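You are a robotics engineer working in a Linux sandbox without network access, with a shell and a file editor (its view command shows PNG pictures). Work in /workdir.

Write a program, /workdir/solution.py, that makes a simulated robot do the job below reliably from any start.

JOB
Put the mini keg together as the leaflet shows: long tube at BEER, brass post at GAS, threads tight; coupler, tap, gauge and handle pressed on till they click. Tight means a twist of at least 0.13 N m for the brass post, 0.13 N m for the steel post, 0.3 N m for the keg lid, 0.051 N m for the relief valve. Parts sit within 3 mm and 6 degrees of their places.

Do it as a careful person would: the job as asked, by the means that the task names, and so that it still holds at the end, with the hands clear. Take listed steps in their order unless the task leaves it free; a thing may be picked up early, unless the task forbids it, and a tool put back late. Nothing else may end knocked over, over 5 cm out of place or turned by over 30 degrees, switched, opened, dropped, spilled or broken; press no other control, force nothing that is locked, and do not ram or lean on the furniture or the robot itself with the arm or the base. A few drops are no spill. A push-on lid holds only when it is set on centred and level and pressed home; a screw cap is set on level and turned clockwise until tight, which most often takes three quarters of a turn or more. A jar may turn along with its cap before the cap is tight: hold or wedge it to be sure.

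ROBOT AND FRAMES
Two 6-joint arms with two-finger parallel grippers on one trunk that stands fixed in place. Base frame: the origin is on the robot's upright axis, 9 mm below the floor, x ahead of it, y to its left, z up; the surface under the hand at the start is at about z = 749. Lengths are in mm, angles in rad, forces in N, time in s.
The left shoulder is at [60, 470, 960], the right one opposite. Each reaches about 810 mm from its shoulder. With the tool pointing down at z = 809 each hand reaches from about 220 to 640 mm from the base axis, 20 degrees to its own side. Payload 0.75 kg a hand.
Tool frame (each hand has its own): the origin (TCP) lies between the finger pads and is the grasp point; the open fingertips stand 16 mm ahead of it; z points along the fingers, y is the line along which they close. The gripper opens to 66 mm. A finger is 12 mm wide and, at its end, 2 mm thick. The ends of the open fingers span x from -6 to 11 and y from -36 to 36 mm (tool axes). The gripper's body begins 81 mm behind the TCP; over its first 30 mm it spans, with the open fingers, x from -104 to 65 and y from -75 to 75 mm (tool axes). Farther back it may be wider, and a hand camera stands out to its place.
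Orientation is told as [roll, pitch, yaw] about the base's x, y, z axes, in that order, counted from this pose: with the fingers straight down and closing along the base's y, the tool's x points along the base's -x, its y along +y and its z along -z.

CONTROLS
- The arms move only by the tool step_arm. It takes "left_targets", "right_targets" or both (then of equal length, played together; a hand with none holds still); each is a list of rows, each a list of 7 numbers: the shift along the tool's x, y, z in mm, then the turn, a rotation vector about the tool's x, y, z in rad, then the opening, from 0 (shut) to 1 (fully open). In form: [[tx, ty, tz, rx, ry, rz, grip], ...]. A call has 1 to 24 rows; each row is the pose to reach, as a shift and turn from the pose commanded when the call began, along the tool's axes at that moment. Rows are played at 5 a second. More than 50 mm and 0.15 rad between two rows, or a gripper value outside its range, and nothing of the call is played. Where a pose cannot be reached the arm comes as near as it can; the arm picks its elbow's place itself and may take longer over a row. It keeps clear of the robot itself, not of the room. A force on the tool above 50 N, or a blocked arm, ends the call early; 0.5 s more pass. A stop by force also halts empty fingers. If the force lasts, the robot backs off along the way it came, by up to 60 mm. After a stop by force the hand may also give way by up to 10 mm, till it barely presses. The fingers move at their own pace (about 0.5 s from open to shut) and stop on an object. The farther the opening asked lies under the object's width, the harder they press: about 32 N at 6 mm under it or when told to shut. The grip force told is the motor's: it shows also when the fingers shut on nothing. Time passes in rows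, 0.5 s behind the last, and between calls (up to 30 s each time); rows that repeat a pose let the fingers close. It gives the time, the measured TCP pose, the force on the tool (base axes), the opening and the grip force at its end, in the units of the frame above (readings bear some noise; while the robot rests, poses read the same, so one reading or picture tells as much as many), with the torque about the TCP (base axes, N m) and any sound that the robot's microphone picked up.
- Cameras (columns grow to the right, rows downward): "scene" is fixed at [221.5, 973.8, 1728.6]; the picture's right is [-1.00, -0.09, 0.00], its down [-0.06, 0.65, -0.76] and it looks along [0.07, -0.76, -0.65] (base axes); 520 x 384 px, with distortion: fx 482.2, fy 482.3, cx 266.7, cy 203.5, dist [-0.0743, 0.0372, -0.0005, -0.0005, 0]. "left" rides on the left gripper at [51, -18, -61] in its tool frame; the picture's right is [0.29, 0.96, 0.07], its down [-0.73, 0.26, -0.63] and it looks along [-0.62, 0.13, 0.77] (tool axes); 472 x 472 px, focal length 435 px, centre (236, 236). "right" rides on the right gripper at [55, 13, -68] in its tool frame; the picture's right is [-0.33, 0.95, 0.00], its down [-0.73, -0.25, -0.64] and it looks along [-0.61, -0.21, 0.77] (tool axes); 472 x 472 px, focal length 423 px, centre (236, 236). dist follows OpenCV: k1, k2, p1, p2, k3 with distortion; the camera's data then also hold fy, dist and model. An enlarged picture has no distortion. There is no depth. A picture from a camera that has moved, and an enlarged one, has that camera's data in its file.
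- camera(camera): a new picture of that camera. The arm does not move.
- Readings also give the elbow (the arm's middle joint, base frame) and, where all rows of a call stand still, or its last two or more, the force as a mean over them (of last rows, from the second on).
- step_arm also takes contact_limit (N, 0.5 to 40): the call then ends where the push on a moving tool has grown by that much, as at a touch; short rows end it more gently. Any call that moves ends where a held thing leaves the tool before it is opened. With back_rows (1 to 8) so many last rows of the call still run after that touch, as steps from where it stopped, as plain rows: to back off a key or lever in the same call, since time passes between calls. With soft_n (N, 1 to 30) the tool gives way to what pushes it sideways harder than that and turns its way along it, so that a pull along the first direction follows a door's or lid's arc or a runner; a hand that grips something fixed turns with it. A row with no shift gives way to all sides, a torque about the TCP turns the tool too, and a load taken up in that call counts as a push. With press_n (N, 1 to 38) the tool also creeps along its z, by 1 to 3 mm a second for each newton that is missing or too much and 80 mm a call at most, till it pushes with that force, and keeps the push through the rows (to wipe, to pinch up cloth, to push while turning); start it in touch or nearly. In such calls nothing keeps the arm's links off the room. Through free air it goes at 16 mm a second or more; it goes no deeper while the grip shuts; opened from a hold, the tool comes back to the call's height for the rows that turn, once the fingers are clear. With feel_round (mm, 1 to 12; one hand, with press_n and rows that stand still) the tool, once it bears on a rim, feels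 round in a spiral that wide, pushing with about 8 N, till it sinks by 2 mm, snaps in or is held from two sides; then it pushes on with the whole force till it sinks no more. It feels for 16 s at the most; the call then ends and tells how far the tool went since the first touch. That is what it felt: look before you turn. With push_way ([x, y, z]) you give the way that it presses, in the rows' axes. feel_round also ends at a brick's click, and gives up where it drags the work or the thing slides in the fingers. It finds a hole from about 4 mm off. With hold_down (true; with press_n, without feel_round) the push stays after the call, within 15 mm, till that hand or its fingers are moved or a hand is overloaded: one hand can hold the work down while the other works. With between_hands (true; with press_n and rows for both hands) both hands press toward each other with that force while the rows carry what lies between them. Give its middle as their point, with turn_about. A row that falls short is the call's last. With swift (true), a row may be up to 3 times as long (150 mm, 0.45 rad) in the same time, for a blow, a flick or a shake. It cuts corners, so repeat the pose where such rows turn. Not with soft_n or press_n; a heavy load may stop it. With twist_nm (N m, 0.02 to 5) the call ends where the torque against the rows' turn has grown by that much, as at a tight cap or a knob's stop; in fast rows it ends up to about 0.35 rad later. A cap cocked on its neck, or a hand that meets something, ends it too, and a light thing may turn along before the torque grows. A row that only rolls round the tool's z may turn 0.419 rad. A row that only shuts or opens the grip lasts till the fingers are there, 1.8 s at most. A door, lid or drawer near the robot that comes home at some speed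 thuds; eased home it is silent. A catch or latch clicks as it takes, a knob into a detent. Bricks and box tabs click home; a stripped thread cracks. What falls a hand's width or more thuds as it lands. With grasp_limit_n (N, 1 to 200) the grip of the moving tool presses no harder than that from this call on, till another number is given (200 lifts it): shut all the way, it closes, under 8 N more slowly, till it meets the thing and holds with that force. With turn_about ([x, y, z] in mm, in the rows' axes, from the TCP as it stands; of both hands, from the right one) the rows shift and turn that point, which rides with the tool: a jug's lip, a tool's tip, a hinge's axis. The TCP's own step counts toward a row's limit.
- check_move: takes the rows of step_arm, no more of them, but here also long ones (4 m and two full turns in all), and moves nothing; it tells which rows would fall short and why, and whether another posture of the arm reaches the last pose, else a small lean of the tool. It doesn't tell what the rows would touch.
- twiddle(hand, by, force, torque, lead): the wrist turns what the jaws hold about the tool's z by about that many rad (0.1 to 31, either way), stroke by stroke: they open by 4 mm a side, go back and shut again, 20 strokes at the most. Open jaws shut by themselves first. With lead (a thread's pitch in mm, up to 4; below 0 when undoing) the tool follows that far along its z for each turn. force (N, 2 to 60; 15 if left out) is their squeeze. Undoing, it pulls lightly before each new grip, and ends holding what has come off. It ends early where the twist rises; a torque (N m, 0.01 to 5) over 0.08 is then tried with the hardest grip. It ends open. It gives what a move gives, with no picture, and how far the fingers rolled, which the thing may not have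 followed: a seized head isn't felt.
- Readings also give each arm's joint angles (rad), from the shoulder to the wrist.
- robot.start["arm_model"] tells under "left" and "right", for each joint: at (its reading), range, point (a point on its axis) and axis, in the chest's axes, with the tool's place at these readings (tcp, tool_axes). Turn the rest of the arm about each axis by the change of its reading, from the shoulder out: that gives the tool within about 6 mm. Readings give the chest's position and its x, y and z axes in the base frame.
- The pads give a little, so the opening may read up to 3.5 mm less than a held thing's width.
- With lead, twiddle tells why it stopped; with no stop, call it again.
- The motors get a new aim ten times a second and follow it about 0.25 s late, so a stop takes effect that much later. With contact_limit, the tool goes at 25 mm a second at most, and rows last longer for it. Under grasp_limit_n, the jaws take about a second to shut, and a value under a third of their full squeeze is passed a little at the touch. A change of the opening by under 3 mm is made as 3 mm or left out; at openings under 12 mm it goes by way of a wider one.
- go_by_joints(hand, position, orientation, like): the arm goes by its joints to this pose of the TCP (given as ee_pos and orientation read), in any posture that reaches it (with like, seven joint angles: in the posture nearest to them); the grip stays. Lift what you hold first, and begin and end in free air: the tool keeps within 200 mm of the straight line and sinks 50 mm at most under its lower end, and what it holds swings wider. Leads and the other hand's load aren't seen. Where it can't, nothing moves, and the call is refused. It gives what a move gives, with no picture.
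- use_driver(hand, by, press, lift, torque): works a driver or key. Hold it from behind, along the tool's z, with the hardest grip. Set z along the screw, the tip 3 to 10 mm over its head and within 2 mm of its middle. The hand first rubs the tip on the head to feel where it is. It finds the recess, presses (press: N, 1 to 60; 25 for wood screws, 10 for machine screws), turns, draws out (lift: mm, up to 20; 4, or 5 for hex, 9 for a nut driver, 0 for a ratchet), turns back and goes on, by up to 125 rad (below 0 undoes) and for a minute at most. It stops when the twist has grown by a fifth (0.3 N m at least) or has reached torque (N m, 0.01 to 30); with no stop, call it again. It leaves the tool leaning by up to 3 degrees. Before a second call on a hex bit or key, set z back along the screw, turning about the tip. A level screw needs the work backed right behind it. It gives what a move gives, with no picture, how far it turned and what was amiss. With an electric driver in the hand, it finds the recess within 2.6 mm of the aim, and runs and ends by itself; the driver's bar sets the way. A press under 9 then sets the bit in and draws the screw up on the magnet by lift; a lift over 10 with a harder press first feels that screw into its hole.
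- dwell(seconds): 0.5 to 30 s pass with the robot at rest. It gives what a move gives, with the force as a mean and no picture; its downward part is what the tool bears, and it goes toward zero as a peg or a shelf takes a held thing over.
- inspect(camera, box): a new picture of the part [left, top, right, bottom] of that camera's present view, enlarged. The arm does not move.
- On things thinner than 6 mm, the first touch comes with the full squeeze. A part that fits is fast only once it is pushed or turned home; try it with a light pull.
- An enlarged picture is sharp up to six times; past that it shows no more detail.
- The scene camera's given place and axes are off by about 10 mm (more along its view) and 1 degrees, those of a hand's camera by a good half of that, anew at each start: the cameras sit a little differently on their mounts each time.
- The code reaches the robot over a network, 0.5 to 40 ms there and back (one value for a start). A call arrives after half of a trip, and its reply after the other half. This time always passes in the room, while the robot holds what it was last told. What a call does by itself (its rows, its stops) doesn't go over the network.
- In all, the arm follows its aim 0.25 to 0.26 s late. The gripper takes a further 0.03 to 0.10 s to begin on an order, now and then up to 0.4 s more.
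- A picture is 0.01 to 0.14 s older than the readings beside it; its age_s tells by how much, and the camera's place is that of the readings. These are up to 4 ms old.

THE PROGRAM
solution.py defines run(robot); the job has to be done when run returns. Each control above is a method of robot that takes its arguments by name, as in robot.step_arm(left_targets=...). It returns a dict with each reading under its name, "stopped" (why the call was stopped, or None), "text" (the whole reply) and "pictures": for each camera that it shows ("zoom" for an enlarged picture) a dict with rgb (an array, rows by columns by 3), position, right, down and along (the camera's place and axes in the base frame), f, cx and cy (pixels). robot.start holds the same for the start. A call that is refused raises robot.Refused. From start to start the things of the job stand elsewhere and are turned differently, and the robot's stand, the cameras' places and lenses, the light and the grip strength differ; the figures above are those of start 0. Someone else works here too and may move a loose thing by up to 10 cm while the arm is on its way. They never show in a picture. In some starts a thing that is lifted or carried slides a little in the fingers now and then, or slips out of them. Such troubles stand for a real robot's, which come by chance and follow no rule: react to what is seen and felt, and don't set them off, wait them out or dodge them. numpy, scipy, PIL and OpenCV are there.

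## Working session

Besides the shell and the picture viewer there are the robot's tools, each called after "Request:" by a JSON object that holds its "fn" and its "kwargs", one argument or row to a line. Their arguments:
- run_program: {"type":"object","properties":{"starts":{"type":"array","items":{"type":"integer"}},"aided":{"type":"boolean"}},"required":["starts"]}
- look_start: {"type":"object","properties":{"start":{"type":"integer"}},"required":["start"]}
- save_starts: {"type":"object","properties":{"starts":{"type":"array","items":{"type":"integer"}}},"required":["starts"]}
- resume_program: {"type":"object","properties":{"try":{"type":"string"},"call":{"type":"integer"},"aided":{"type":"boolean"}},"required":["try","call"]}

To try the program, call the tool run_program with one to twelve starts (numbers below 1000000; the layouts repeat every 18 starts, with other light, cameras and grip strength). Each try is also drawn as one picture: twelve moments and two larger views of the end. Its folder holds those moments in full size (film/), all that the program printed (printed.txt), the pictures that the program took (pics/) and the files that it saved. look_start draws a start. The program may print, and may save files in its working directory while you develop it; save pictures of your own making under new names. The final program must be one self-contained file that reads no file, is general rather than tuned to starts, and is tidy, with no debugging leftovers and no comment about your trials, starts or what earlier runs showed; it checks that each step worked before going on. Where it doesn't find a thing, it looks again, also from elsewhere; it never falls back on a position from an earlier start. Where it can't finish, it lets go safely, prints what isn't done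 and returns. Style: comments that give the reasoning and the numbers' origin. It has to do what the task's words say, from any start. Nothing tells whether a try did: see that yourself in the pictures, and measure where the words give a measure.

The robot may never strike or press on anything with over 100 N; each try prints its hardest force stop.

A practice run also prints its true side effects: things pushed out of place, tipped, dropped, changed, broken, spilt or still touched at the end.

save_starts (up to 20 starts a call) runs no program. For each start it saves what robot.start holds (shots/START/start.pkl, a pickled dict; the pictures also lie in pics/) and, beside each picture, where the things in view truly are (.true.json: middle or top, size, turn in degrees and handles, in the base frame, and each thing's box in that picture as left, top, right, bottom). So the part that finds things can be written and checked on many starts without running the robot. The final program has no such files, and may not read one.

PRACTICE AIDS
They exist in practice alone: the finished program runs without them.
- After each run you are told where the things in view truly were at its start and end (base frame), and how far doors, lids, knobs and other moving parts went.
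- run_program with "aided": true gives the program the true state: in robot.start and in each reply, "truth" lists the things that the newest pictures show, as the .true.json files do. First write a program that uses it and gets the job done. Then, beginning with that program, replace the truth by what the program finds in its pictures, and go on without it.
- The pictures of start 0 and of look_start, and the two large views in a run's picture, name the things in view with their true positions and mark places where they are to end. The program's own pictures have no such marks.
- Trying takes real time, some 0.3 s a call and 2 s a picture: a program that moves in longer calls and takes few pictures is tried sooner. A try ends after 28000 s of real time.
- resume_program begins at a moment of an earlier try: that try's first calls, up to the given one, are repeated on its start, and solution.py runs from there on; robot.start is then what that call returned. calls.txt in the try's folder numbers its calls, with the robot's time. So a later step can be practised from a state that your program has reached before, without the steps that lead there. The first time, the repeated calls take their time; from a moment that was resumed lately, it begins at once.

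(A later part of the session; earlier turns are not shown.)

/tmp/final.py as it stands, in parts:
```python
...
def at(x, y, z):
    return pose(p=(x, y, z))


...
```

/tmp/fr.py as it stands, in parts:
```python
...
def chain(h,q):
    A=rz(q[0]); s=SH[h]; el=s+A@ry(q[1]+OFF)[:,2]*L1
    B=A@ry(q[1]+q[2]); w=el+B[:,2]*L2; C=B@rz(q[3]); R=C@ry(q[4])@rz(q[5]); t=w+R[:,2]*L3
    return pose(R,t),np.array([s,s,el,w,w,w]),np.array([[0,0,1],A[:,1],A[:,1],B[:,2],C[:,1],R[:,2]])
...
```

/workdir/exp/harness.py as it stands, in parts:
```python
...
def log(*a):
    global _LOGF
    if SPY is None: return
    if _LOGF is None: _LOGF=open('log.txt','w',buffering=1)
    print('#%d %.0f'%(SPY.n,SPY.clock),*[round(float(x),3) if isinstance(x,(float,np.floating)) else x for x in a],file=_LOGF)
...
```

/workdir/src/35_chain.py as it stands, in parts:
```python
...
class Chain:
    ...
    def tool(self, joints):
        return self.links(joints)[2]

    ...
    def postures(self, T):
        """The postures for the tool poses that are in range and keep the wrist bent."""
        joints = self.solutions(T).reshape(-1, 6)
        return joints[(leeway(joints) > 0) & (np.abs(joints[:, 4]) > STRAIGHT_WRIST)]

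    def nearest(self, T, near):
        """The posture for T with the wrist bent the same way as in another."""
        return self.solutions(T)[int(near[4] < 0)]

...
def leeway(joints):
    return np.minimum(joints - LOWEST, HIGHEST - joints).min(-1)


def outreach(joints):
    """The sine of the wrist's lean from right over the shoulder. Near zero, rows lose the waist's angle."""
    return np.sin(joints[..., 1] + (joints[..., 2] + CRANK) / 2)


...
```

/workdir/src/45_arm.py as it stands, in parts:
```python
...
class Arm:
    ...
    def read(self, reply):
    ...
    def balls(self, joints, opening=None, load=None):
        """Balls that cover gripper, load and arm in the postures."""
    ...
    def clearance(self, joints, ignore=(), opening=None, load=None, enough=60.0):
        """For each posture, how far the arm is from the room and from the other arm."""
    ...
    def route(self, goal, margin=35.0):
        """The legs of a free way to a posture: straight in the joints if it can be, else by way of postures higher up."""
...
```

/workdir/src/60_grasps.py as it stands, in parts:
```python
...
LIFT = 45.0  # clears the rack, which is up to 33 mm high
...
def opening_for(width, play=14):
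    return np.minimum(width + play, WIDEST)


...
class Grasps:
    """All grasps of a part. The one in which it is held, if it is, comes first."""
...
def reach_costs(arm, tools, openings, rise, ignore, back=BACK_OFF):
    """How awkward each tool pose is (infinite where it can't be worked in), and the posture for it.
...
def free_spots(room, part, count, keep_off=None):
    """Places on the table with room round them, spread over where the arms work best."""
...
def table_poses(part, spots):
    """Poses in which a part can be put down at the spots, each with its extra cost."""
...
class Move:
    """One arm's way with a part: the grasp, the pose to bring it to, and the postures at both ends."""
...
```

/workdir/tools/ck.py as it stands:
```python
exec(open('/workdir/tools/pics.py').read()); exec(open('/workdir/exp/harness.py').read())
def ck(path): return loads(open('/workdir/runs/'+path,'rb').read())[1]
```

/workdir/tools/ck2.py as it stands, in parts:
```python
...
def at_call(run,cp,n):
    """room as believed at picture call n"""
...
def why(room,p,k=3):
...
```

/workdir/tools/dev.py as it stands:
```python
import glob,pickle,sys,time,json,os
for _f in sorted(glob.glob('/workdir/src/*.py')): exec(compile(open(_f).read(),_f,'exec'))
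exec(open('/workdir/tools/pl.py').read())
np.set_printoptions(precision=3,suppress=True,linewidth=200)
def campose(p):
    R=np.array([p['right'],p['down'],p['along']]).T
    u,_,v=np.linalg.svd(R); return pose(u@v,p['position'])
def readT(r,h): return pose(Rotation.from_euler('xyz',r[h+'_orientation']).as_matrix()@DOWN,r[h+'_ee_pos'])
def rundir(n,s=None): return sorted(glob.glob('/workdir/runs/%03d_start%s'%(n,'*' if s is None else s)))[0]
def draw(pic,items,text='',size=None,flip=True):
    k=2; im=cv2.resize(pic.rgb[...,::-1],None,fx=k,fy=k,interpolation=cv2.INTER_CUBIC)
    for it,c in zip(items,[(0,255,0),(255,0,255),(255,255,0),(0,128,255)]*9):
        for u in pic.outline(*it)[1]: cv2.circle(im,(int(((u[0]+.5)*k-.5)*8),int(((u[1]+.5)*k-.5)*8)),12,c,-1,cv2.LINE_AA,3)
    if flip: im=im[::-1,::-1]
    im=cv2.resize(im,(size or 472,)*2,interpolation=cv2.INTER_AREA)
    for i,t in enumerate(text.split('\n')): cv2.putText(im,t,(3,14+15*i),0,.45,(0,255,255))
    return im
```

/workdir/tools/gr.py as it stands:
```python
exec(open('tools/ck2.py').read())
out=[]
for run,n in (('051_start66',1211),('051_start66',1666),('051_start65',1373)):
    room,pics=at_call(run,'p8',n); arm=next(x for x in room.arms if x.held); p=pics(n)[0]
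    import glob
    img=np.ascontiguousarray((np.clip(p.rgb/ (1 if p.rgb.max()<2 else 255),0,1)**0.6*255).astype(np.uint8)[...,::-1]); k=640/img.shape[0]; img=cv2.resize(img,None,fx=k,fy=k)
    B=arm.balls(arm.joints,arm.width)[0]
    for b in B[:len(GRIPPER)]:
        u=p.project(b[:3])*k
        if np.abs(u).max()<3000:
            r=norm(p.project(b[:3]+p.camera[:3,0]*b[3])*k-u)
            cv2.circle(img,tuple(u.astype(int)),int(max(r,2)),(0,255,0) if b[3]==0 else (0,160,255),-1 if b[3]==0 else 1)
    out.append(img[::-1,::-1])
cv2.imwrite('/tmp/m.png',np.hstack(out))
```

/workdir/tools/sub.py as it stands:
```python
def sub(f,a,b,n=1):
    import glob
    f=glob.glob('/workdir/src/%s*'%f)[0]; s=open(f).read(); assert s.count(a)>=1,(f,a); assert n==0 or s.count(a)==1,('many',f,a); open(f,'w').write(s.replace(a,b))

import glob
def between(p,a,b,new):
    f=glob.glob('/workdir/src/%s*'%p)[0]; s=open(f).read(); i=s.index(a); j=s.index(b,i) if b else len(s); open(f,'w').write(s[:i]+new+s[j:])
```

View /tmp/m.png

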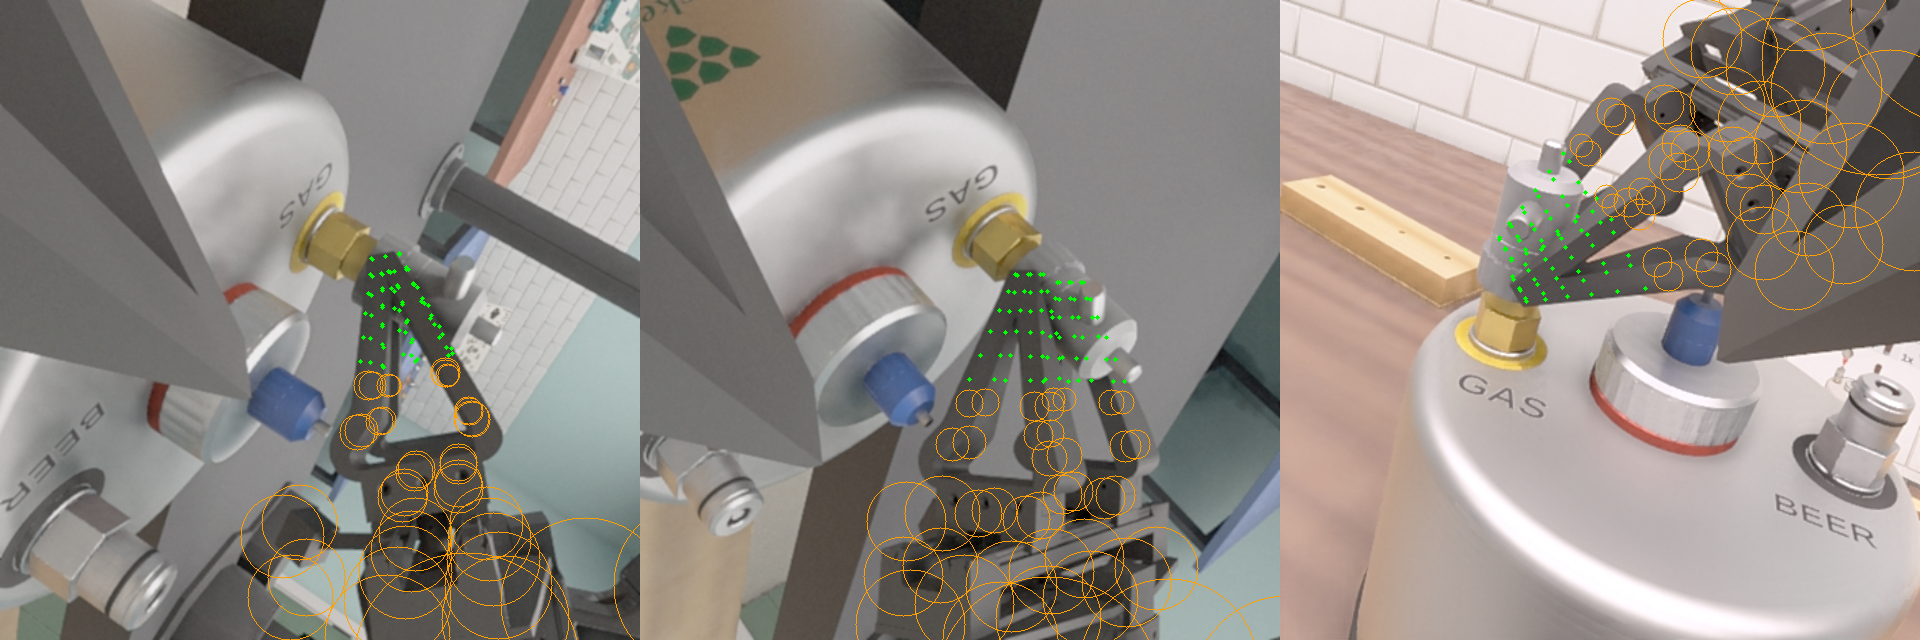

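```bash
cd /workdir && cat > /tmp/e.py <<'E'
exec(open('tools/sub.py').read())
between('35','        knuckles = ','    balls += [(x, y, -96','''        for x, y, z, radius in (14, 16, -29, 5), (18, 19, -40, 6), (22, 23, -51, 7), (11, 19, -68, 9):  # the finger's wide root
            balls += [(across, 2 * side * out, z, radius, side) for across in (x, 2 - x) for out in (y, y - 10)]
''')
E
python3 /tmp/e.py; python3 tools/gr.py; cat tools/plan8.py; tools/L 051 65 2370 2384 | cut -c1-150
```

```text
exec(open('/workdir/tools/ck2.py').read())
import sys
for s in range(49,61):
    room=fresh('047_start%d/ck_p8.pkl'%s); out=[]
    log=lambda *a:None
    for part in room.parts[9:12]:
        seat=part.seat; turns = wrap(SPINS) if part.name in POINTED else [0]
        over = room.seat_pose(seat, seat.loose)
        try:
            m=Move(room,part,[(over @ pose(rz(turn)), 0.3 * abs(turn) + 0.5 * (abs(turn) > 0.1)) for turn in turns],(seat.entry-seat.loose)*room.scale+18); out.append('%s %s%.1f%s h%.0f t%.1f y%.2f'%(part.name,m.arm.side[0],m.cost,'' if m.final else '*',apply(m.grasp,PINCH)[2]/room.scale,np.arccos(-m.grasp[2,2]),m.grasp[1,1]))
        except Trouble: out.append(part.name+' NONE')
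        part.T=room.seat_pose(seat,seat.home); room.fitted.append(part)
    print(s,out)
#2370 keg 0.72 169.22 [0.11 0.15 0.00]
#2370 in hand 0.50 411.93 0.76 [-0.81 0.21 -0.15 -0.00 0.00 0.00] [-63.09 -0.24 17.46]
#2370 sits [0.42 17.46 0.00 -2.08]
#2381 keg 0.72 313.36 [-0.59 0.29 -0.00]
#2381 on seat coupler 0.59 372.20 0.76 [0.38 17.47 0.00 -2.07]
#2381 drag coupler left [0.29 0.32 0. 0.00 0.00 2.07] 11 11 tilt 0.17
#2383 TROUBLE the left arm has no free way 
```

View /tmp/m.png

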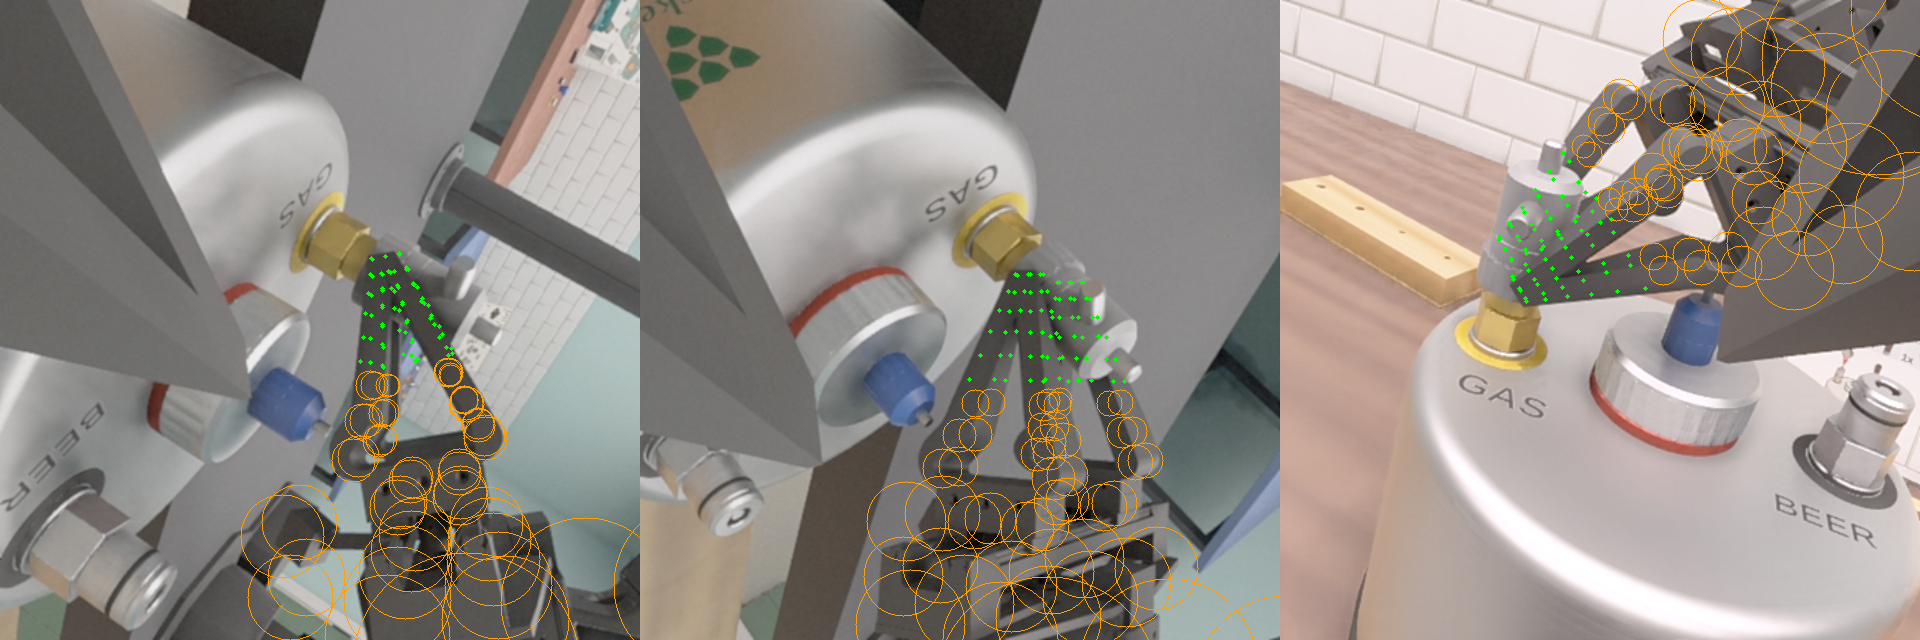

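```bash
cd /workdir && for x in "65 715 727" "68 1472 1486" "70 1520 1535" "71 790 810"; do tools/L 051 $x | grep -v " keg \| aim " | cut -c1-130; echo; done; sed -n 1,40p src/35*
```

```text
#726 on seat brass post 0.65 321.91 0.84 [0.12 6.29 0.00 -2.62]
#726 TROUBLE the right arm has no free way 

#1474 in hand 0.55 287.09 0.88 [0.16 -0.36 -0.31 -0.00 -0. -0.] [62.77 -0.16 60.52]
#1474 sits [0.12 60.52 0.00 -2.35]
#1485 on seat handle 0.58 285.96 0.90 [0.21 60.18 0.00 -2.35]
#1485 push handle left 1.87 0.2 [-0.99 0.47 0.92 -0.05 1.50 0.10]
#1485 TROUBLE the right arm has no free way 

#1523 in hand 0.57 274.13 0.87 [-0.08 0.12 -1.27 -0. 0.00 -0.] [63.18 0.21 60.30]
#1523 sits [0.38 60.30 0.00 -1.04]
#1534 on seat handle 0.62 252.57 0.92 [0.07 60.18 0.00 -1.04]
#1534 push handle left 1.20 0.0 [-1.01 0.54 0.88 -0.06 1.68 -2.11]
#1534 TROUBLE the right arm has no free way 

#804 on seat seal 0.61 331.93 0.83 [4.25 9.76 0.37 -0.92]
#804 push seal right 0.74 0.0 [1.11 0.59 1.22 -0.10 1.33 -1.60]
#804 TROUBLE the left arm has no free way 
#804 TROUBLE the left arm has no free way 
#809 stand [300. -20. 881.11] 0.0 0.17 0.14 []

# ---------------------------------------------------------------------------
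# An arm's geometry. Lengths and ranges are those of robot.start["arm_model"];
# the ranges are narrowed a little, and the elbow is kept from stretching straight.
# ---------------------------------------------------------------------------
UPPER_ARM, CRANK, FOREARM, HAND = 305.85, 0.19595, 300.0, 199.7
LOWEST = np.array([-3.0, -1.7, 0.45, -3.0, -1.78, -3.0])
HIGHEST = np.array([3.0, 1.19, 2.9, 3.0, 2.15, 3.0])
STRAIGHT_WRIST = 0.3  # with less bend than this, small turns of the tool swing the forearm round
WIDEST = 66.0


def spins(axis, angles):
    """Rotation matrices about one axis, for an array of angles."""
    cross = np.cross(np.eye(3), axis)
    angles = np.asarray(angles)[..., None, None]
    return np.eye(3) + np.sin(angles) * cross + (1 - np.cos(angles)) * (cross @ cross)


class Chain:
    """Joint readings to tool pose and back.

    The errors are what the readings don't know of: six joint offsets, the tilt (2)
    and shift (3) of the shoulder, and the three links' lengths.
    """

    def __init__(self, shoulder, errors=np.zeros(14)):
        self.offsets = errors[:6]
        self.base = pose(rot([errors[6], errors[7], 0]), shoulder + errors[8:11])
        self.upper, self.fore, self.hand = np.array([UPPER_ARM, FOREARM, HAND]) + errors[11:14]

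    def links(self, joints):
        """Elbow, wrist and tool pose, for one posture or an array of them."""
        q = (joints + self.offsets).T
        waist = self.base[:3, :3] @ spins(EZ, q[0])
        elbow = self.base[:3, 3] + (waist @ spins(EY, q[1] + CRANK))[..., 2] * self.upper
        forearm = waist @ spins(EY, q[1] + q[2])
        wrist = elbow + forearm[..., 2] * self.fore
        T = np.zeros(wrist.shape[:-1] + (4, 4)) + np.eye(4)
        T[..., :3, :3] = forearm @ spins(EZ, q[3]) @ spins(EY, q[4]) @ spins(EZ, q[5])
        T[..., :3, 3] = wrist + T[..., :3, 2] * self.hand
```

```bash
cd /workdir && cat > /tmp/a.py <<'E'
exec(open('tools/ck2.py').read())
np.set_printoptions(precision=2,suppress=True,linewidth=150)
room,_=at_call('051_start69','found',229); p=room.parts[9]
why(room,p)
m=Move(room,p,table_poses(p,free_spots(room,p,6)),LIFT); arm=m.arm
goal=arm.chain.nearest(p.T@m.grasp@at(0,0,-40),m.postures[0]); arm.opening=m.opening
print(arm.joints,goal,arm.chain.tool(goal),arm.clearance(np.array([arm.joints,goal])),outreach(goal),leeway(goal))
b=arm.balls(goal)
print({t.name:room.clearance(b,[o for o in room.things+['table'] if o is not t])[0].round() for t in room.things})
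E
python3 /tmp/a.py | cut -c1-430
```

```text
left 923 [0.0, 10.0, 20.0, 30.0, 40.0, 50.0, 60.0, 70.0, 80.0, 90.0, 100.0, 110.0]
    1.2 80.0 [ 2. -0. 21.] {'keg': 4.7, 'table': 4.4}
    1.1 80.0 [ 2. -0. 21.] {'keg': 4.0, 'table': 4.3}
    1.1 40.0 [ 4.  1. 21.] {'keg': 3.9, 'table': 6.9}
  free 21
right 313 [70.0, 80.0, 90.0, 100.0, 110.0, 120.0, 130.0, 140.0, 150.0]
    2.2 80.0 [ 2. -0. 21.] {'keg': 4.7, 'table': 4.4}
    1.7 80.0 [ 2. -0. 21.] {'keg': 4.0, 'table': 4.3}
    1.5 110.0 [ 3. -0.  8.] {'keg': 2.6, 'table': 4.9}
  free 19
plan coupler left 3.93 True tilt 1.57 32.61 [300.   228.91 751.25] -0.06
[-0.29  0.47  2.35 -2.01  1.2  -0.57] [-1.14  0.68  1.5   0.38  0.9  -0.02] [[ -0.19   0.92   0.35 317.25]
 [  0.98   0.2    0.01  30.46]
 [ -0.06   0.34  -0.94 798.68]
 [  0.     0.     0.     1.  ]] [44.53 21.24] 0.9989467279582884 0.5141121173707464
{'stand': np.float64(31.0), 'mast': np.float64(60.0), 'keg': np.float64(21.0), 'backdrop': np.float64(60.0), 'rack': np.float64(60.0), 'board': np.float64(60.0), 'long tube': np.float64(60.0), 'short tube': np.float64(60.0), 'poppet': np.float64(60.0), 'brass post': np.float64(60.0), 'steel post': np.float64(60.0), 'seal': np.float64(60.0), 'lid': np.float64(60.0), 'valve': np.float64(60.0), 'coupler': np.float64(32.0), 'tap':
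```

```bash
cd /workdir && cat > tools/noway.py <<'E'
exec(open('tools/ck2.py').read())
np.set_printoptions(precision=2,suppress=True,linewidth=150)
def tr(arm,goal):
    out=[]
    for m in (35,22,15):
        t=time.time()
        try: arm.route(goal,m); out.append('%d ok %.1fs'%(m,time.time()-t))
        except NoWay: out.append('%d NO %.1fs'%(m,time.time()-t))
    print(arm.side,arm.joints,goal,arm.clearance(np.array([arm.joints,goal])),out)
home=lambda arm:np.array([-0.15 * arm.sign, -0.55, 2.0, 0, 1.3, 0])
room,_=at_call('051_start69','found',229); arm=room.arms[0]; p=room.parts[9]
g=Grasps(room,p); c,J=reach_costs(arm,p.T@g.poses,opening_for(g.widths),LIFT,[p]); arm.opening=arm.width=46
for i in np.flatnonzero(np.isfinite(c))[::3]: tr(arm,arm.chain.nearest(p.T@g.poses[i]@at(0,0,-40),J[i]))
for run,cp,n,side in (('051_start68','p11',1485,1),('051_start70','p11',1534,1),('051_start71','p5',804,0),('051_start65','p3',726,1)):
    room,_=at_call(run,cp,n); print(run)
    tr(room.arms[side],home(room.arms[side])); tr(room.arms[1-side],home(room.arms[1-side]))
E
python3 tools/noway.py
```

```text
left [-0.29  0.47  2.35 -2.01  1.2  -0.57] [-0.78  0.55  2.22  0.66 -0.61 -0.15] [46.18 18.23] ['35 ok 0.7s', '22 ok 0.7s', '15 ok 0.3s']
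left [-0.29  0.47  2.35 -2.01  1.2  -0.57] [-1.11  0.54  1.78  0.48  0.58 -0.12] [46.18 24.14] ['35 NO 2.6s', '22 ok 0.1s', '15 ok 0.1s']
left [-0.29  0.47  2.35 -2.01  1.2  -0.57] [-0.92  0.57  2.24  0.16 -0.64  0.39] [46.18 17.6 ] ['35 NO 2.8s', '22 ok 0.5s', '15 ok 0.2s']
left [-0.29  0.47  2.35 -2.01  1.2  -0.57] [-1.12  0.58  1.72  0.46  0.61 -0.1 ] [46.18 25.14] ['35 ok 0.7s', '22 ok 0.1s', '15 ok 0.1s']
left [-0.29  0.47  2.35 -2.01  1.2  -0.57] [-1.14  0.68  1.5   0.38  0.9  -0.02] [46.18 25.58] ['35 ok 0.2s', '22 ok 0.1s', '15 ok 0.1s']
left [-0.29  0.47  2.35 -2.01  1.2  -0.57] [-1.16  0.78  1.29 -2.8  -1.15  0.02] [46.18 26.63] ['35 ok 0.2s', '22 ok 0.1s', '15 ok 0.1s']
left [-0.29  0.47  2.35 -2.01  1.2  -0.57] [-1.17  0.95  0.97 -2.82 -1.45  0.07] [46.18 26.53] ['35 ok 0.1s', '22 ok 0.1s', '15 ok 0.1s']
051_start68
right [ 1.54  0.91  1.03 -1.65  1.93 -1.05] [ 0.15 -0.55  2.    0.    1.3   0.  ] [40.21 60.  ] ['35 ok 0.3s', '22 ok 0.0s', '15 ok 0.0s']
left [-0.88  0.27  1.   -0.05  1.74  0.87] [-0.15 -0.55  2.    0.    1.3   0.  ] [60. 60.] ['35 ok 0.0s', '22 ok 0.0s', '15 ok 0.0s']
051_start70
right [ 1.58  0.83  1.24 -1.7   1.82 -1.74] [ 0.15 -0.55  2.    0.    1.3   0.  ] [44.17 60.  ] ['35 NO 1.1s', '22 ok 0.1s', '15 ok 0.1s']
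left [-0.62  0.56  1.09 -0.97  1.79 -0.26] [-0.15 -0.55  2.    0.    1.3   0.  ] [44.17 60.  ] ['35 ok 0.0s', '22 ok 0.0s', '15 ok 0.0s']
051_start71
left [-1.62  0.08  2.27 -1.19 -0.59 -0.63] [-0.15 -0.55  2.    0.    1.3   0.  ] [48.45 60.  ] ['35 ok 0.7s', '22 ok 0.3s', '15 ok 0.1s']
right [ 1.17  0.31  1.5  -0.28  1.23 -0.64] [ 0.15 -0.55  2.    0.    1.3   0.  ] [41.4 60. ] ['35 ok 0.0s', '22 ok 0.0s', '15 ok 0.0s']
051_start65
right [ 1.55  0.37  1.87  1.72 -0.74 -0.11] [ 0.15 -0.55  2.    0.    1.3   0.  ] [50.25 60.  ] ['35 ok 0.6s', '22 ok 0.5s', '15 ok 0.6s']
left [-0.97  0.24  1.59  0.22  0.99  1.25] [-0.15 -0.55  2.    0.    1.3   0.  ] [50.25 60.  ] ['35 ok 0.0s', '22 ok 0.0s', '15 ok 0.0s']
```

```bash
cd /workdir && for x in "65 215 400" "67 240 440"; do tools/L 051 $x | grep "plan long\|TROUBLE\|sits\|lower\|TRUTH long" | awk '/lower/{l=$0; next} {if(l){split(l,a,/[][]/); printf "L[%s] ", a[2]; l=""}; printf "%s ; ", $0}' | sed 's/sits //g' | cut -c1-1500; echo; done
```

```text
#221 plan long tube left 2.05 True tilt 1.04 7.77 [376.19 -93.96 775.64] 1.0 ; #237 [2.82 29.80 0.00 2.09] ; #247 [0.97 11.50 0.00 2.09] ; #252 [0.89 25.20 0.00 2.09] ; #266 [0.42 11.09 0.00 2.09] ; #271 [1.77 26.15 0.00 2.09] ; #277 [1.47 16.41 0.00 2.09] ; #291 [1.39 11.66 0.00 2.09] ; #296 [2.24 23.02 0.00 2.09] ; #310 [1.44 15.12 0.00 2.09] ; #318 [1.03 11.52 0.00 2.09] ; #323 [1.48 25.02 0.00 2.08] ; #331 [1.32 11.63 0.00 2.09] ; #336 [0.74 25.24 0.00 2.09] ; #346 [1.65 11.79 0.01 2.08] ; #346 TROUBLE the long tube does not go on  ; #351 plan long tube left 0.97 True tilt 1.04 6.2 [376.22 -93.59 775.64] 1.0 ; #359 [1.50 31.75 0.00 2.09] ; #369 [0.24 17.00 0.00 2.09] ; L[0.19 0.28 -1.61] #384 [0.52 -103.87 0.00 2.09] ; #396 TRUTH long tube [([372.0, -89.0, 818.0], 17.0, 0, [744.0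, 891.0])] ; 

#250 plan long tube left 1.79 True tilt 1.04 7.64 [334.11 -87.06 784.00] 1.0 ; #268 [1.29 30.03 0.01 2.87] ; #280 [1.28 11.63 0.01 2.87] ; #285 [1.12 24.08 0.00 2.87] ; #295 [1.17 11.59 0.01 2.87] ; #300 [0.86 24.67 0. 2.87] ; #310 [1.33 11.67 0.01 2.87] ; #315 [1.25 26.35 0.00 2.87] ; #327 [1.8 11.87 0.01 2.88] ; #341 [0.79 11.44 0.00 2.88] ; #346 [1.88 22.71 0.00 2.87] ; #360 [1.39 11.65 0.01 2.88] ; #365 [1.47 21.47 0.00 2.88] ; #377 [1.64 11.74 0.01 2.88] ; #383 [1.11 11.56 0.00 2.88] ; #383 TROUBLE the long tube does not go on  ; #389 plan long tube left 0.87 True tilt 1.05 6.3 [333.6 -86.66 784.00] 1.0 ; #397 [3.44 26.38 0.01 2.62] ; #409 [0.57 11.32 0.00 2.62] ; #414 [0.68 21.97 0.00 2.61] ; #426 [1.39 11.67 0.00 2.61] ; #431 [0.89 22.97 0.00 2.61] ; 
```

```bash
cd /workdir; tools/L 051 67 268 345 | grep "aim\|sits" | cut -c1-60 | tr '\n' ';'; echo; tools/L 051 65 237 300 | grep "aim\|sits" | cut -c1-60 | tr '\n' ';'; git -C /workdir status 2>/dev/null | head -3; diff -r old/src_ctx10 src | grep -c '^[<>]'; grep -n "shunned" src/*; grep -n "def travel" -A3 src/45*
```

```text
#268 sits [1.29 30.03 0.01 2.87];#270 aim [0.38 -0.24 0.58];#272 aim [0.24 0.46 0.05];#274 aim [-0.38 0.25 0.33];#276 aim [-0.28 0.25 -0.19];#280 sits [1.28 11.63 0.01 2.87];#285 sits [1.12 24.08 0.00 2.87];#287 aim [0.10 -0.32 0.82];#289 aim [-0.24 0.48 -0.15];#291 aim [-0.05 0.19 -0.11];#295 sits [1.17 11.59 0.01 2.87];#300 sits [0.86 24.67 0. 2.87];#302 aim [0.35 0.34 1.17];#304 aim [-0.82 -0.07 -0.91];#306 aim [0.11 -0.24 -0.25];#310 sits [1.33 11.67 0.01 2.87];#315 sits [1.25 26.35 0.00 2.87];#317 aim [0.06 0.42 1.08];#319 aim [0.48 -0.57 -0.13];#321 aim [-0.59 0.58 -0.06];#323 aim [0.26 0.18 -0.19];#327 sits [1.8 11.87 0.01 2.88];#329 aim [0.60 -0.57 1.28];#331 aim [-1.23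 0.07 -0.03];#333 aim [0.27 0.18 -0.78];#335 aim [0.51 0.50 0.31];#337 aim [-1.05 -0.28 0.13];#341 sits [0.79 11.44 0.00 2.88];
#237 sits [2.82 29.80 0.00 2.09];#239 aim [0.81 0.01 0.73];#241 aim [-0.52 0.24 0.13];#243 aim [0.00 -0.28 0.23];#247 sits [0.97 11.50 0.00 2.09];#252 sits [0.89 25.20 0.00 2.09];#254 aim [0.39 0.67 0.91];#256 aim [-0.56 -0.15 -0.01];#258 aim [0.67 -0.02 0.20];#260 aim [-0.71 -0.63 -0.31];#262 aim [0.51 0.27 -0.39];#266 sits [0.42 11.09 0.00 2.09];#271 sits [1.77 26.15 0.00 2.09];#273 aim [0.21 -0.07 0.72];#277 sits [1.47 16.41 0.00 2.09];#279 aim [0.44 0.21 0.7];#281 aim [0.22 -0.99 0.38];#283 aim [-0.07 0.62 -0.28];#285 aim [-0.54 0.04 -0.29];#287 aim [-0.23 0.34 -0.40];#291 sits [1.39 11.66 0.00 2.09];#296 sits [2.24 23.02 0.00 2.09];#298 aim [0.46 -0.23 0.79];#300 aim [-0.08 0.50 0.56];75
src/40_room.py:52:        self.shunned = []  # the arms and grasps that failed to pick it up
src/60_grasps.py:164:        for arm, grasp in part.shunned:
src/65_handling.py:177:            part.shunned.append((move.arm, move.grasp))
src/65_handling.py:179:            part.shunned.pop()
284:    def travel(self, goal, rest=2):
285-        way, path, self.balked = self.route(goal), [], True
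286-        for start, end in way:
287-            if start[4] * end[4] < 0:
```

```bash
cd /workdir && tools/L 051 67 268 345 | grep "in hand" | cut -c1-90; python3 tools/pics.py 051:67 3 560 278 280 293 -o
```

```text
#268 in hand 0.86 24.77 0.8 [0.69 1.44 0.58 0.01 -0.00 0.] [62.20 0.88 30.03]
#280 in hand 0.83 35.22 0.8 [-0.66 -0.90 -2.37 -0.00 0.00 -0.] [63.50 -1.05 11.63]
#285 in hand 0.84 27.62 0.8 [1.00 1.31 2.3 0.01 -0.00 0.] [62.02 -0.76 24.08]
#295 in hand 0.86 35.22 0.8 [-0.57 -1.13 -2.48 -0.00 0.00 -0.] [63.72 -0.70 11.59]
#300 in hand 0.79 27.63 0.8 [0.81 1.26 2.54 0.01 -0.00 0.] [62.70 -0.85 24.67]
#310 in hand 0.82 35.21 0.8 [-0.52 -0.88 -2.26 -0.00 0.00 0.] [64.00 -0.53 11.67]
#315 in hand 0.85 26.72 0.8 [0.35 1.08 2.16 0.00 -0.00 0.] [63.99 -0.09 26.35]
#327 in hand 0.82 35.62 0.8 [-0.96 -1.78 -2.12 -0.01 0.00 -0.] [64.37 -0.83 11.87]
#341 in hand 0.78 35.20 0.8 [0.51 -0.08 -2.89 -0.00 -0.00 -0.] [63.20 -0.67 11.44]
3
```

View /tmp/m.png

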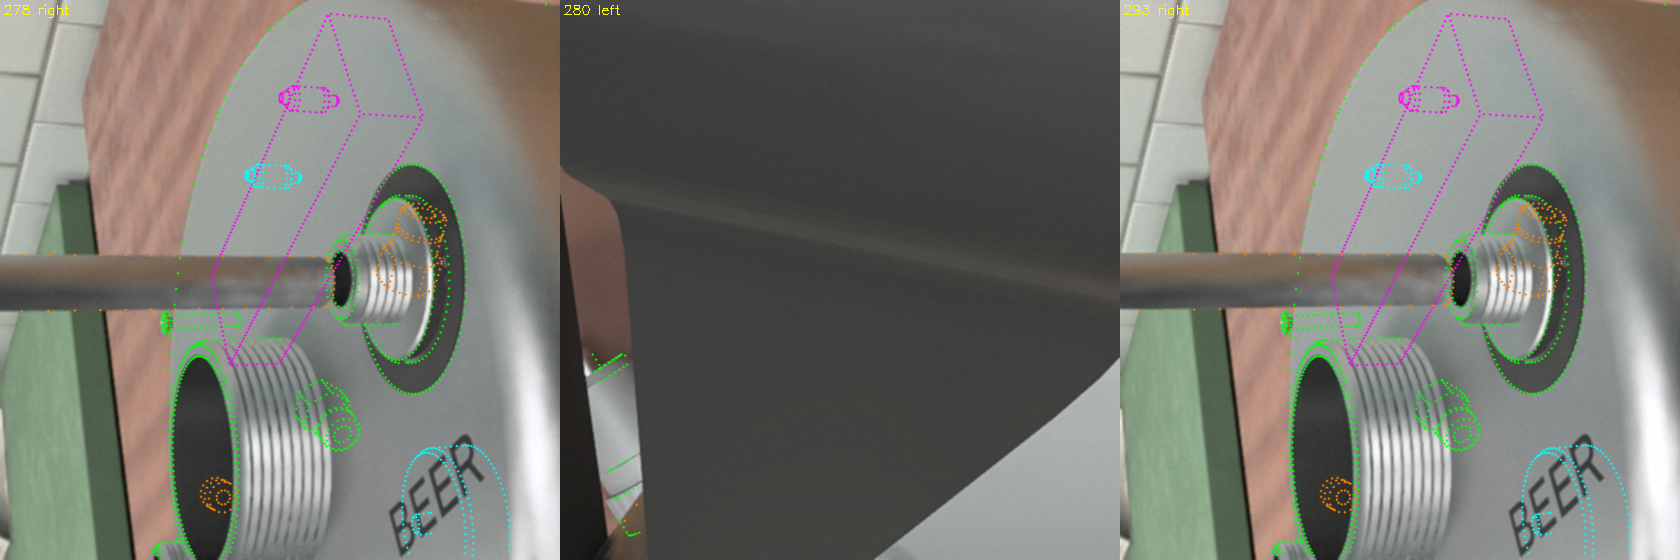

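```bash
cd /workdir && cat > /tmp/a.py <<'E'
import glob,re,collections,numpy as np
entry={'long tube':11.2,'short tube':11.2,'poppet':13.1,'brass post':33.5,'steel post':33.5,'seal':19.5,'lid':16.9,'valve':28.4,'coupler':34,'tap':34,'gauge':70,'handle':70}
H=collections.defaultdict(list); N=collections.defaultdict(list)
for d in sorted(glob.glob('/workdir/runs/047_start*')+glob.glob('/workdir/runs/051_start*')):
    name=None;last='';k=0
    for l in open(d+'/log.txt'):
        if '=====' in l: name=l.split('===== ')[1].strip();k=0
        if 'CHECKPOINT p' in l: N[name].append(k)
        if ' aim ' in l: last='aim'
        if ' lower ' in l or ' in [' in l: last=''
        if ' sits ' in l:
            k+=1
            if last=='aim': H[name].append(float(re.search(r'\[(.*?)\]',l)[1].split()[1])-entry[name])
            last=''
for n,h in H.items(): print(n,np.histogram(h,[-99,0,1,2,3,4,5,6,99])[0],sorted(N[n])[-8:])
E
python3 /tmp/a.py; sed -n 1,75p src/30*
```

```text
long tube [ 1 23  3 15  9  4  4  1] [4, 4, 5, 5, 5, 10, 17, 28]
short tube [ 0  0  3 15 11  2  0  0] [3, 3, 3, 3, 4, 4, 4, 9]
poppet [ 0  0  1 24 23  6  1  0] [4, 4, 4, 4, 4, 4, 4, 4]
brass post [ 0  0  0 15 12  6  0  0] [4, 4, 4, 4, 4, 5, 6, 6]
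steel post [ 2  0  1 16 11  2  0  0] [4, 4, 4, 4, 4, 4, 6, 8]
seal [ 0  0  1 12  9  3  0  0] [3, 3, 3, 3, 3, 4, 4, 4]
lid [ 0  0  1 14 16  4  0  0] [4, 4, 4, 4, 4, 4, 6, 6]
valve [ 0  0  0 20 10  4  0  0] [4, 4, 4, 4, 4, 4, 5, 6]
coupler [ 0  0  3 37 35 13  2  0] [3, 3, 3, 4, 4, 5, 7, 52]
tap [ 1  0  1 18  5  0  0  0] [3, 3, 3, 4, 4, 4, 4, 5]
gauge [ 0  0  3 11 13  0  0  0] [3, 3, 4, 4, 4, 4, 7, 7]
handle [ 0  0  1 13 18  0  0  0] [3, 3, 4, 4, 4, 4, 6, 17]
# ---------------------------------------------------------------------------
# Pictures, and fitting a shape's outline to their edges.
# ---------------------------------------------------------------------------
UNSEEN = 0.25  # the score of an outline point that cannot be seen
FARTHEST_SLIDE = 45  # in cells; farther off, an outline's perspective no longer holds


class Picture:
    """A hand camera's picture, with the camera's pose as well as it is known."""

    def __init__(self, data, camera):
        self.rgb, self.camera = data["rgb"], camera
        self.f = data["f"]
        self.centre = np.array([data["cx"], data["cy"]]) - 0.5  # counted from the first pixel's middle
        self.size = np.array(self.rgb.shape[1::-1])
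        self.free = np.ones(self.rgb.shape[:2], np.uint8)  # 0 where a finger covers the view
        # Colour differences count double: mirror-like parts differ little from the wood in brightness.
        mix = np.float32([[0.33, 0.33, 0.33], [1, -1, 0], [0.5, 0.5, -1]])
        smooth = cv2.GaussianBlur(cv2.transform(self.rgb.astype(np.float32), mix), (0, 0), 1.0)
        self.slopes = [cv2.Sobel(smooth, cv2.CV_32F, *order, scale=0.125) for order in ((1, 0), (0, 1))]
        self.logs = np.log(cv2.GaussianBlur(self.rgb.astype(np.float32), (0, 0), 1.2) + 8)
        self.cache = {}

    @property
    def eye(self):
        return self.camera[:3, 3]

    def project(self, points):
        local = apply(inv(self.camera), points)
        return local[..., :2] / np.maximum(local[..., 2:], 1.0) * self.f + self.centre

    def ray(self, pixels):
        flat = (np.asarray(pixels, float) - self.centre) / self.f
        return flat @ self.camera[:3, :2].T + self.camera[:3, 2]

    def on_level(self, pixels, z):
        ray = self.ray(pixels)
        return self.eye + ray * ((z - self.eye[2]) / np.minimum(ray[..., 2:], -0.02))

    def mm_per_pixel(self, point):
        return max((point - self.eye) @ self.camera[:3, 2], 20.0) / self.f

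    def cover(self, corners):
        """Mark what lies behind a convex body as unseen."""
        hull = cv2.convexHull(np.clip(self.project(corners), -2e4, 2e4).astype(np.int32))
        cv2.fillConvexPoly(self.free, hull, 0)
        cv2.polylines(self.free, [hull], True, 0, int(4 + self.f / 120))

    def shows(self, pixels, margin=3):
        inside = ((pixels > margin) & (pixels < self.size - 1 - margin)).all(-1)
        index = np.clip(np.round(pixels), 0, self.size - 1).astype(int)
        return inside & (self.free[index[..., 1], index[..., 0]] > 0)

    def outline(self, shape, T, others=(), gap_px=5.0):
        """The visible outline of the shape at T: points, pixels, pixel normals, weights."""
        eye = apply(inv(T), self.eye)
        rows = np.vstack([solid.outline(eye, gap_px * self.mm_per_pixel(T[:3, 3])) for solid in shape])
        rows = rows[self.shows(self.project(apply(T, rows[:, :3])))]
        lifted = rows[:, :3] + 0.12 * rows[:, 6:9]  # off the surface, so that it does not hide its own edge
        rows = rows[unhidden(lifted, eye, shape) & unhidden(apply(T, lifted), self.eye, others)]
        points = apply(T, rows[:, :3])
        pixels = self.project(points)
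        along = (self.project(apply(T, rows[:, :3] + 0.05 * rows[:, 3:6])) - pixels) / 0.05
        shortened = np.minimum(norm(along) * norm(points - self.eye) / self.f, 1)  # edges seen end-on count less
        return points, pixels, unit(along)[:, ::-1] * [1, -1], rows[:, 9] * shortened

    def nearest_edges(self, pixels, normals, reach):
        """For each pixel, the offset along its normal to the likeliest edge, and that edge's clarity."""
        half = int(2.5 * reach) + 2
        steps = np.arange(-half, half + 1)
        grid = (pixels[:, None] + steps[:, None] * normals[:, None]).astype(np.float32)
        gx, gy = (cv2.remap(slope, grid, None, cv2.INTER_LINEAR) for slope in self.slopes)
        nx, ny = normals[:, 0, None, None], normals[:, 1, None, None]
        across, along = norm(gx * nx + gy * ny), norm(gx * ny - gy * nx)
        left, mid, right = across[:, :-2], across[:, 1:-1], across[:, 2:]
```

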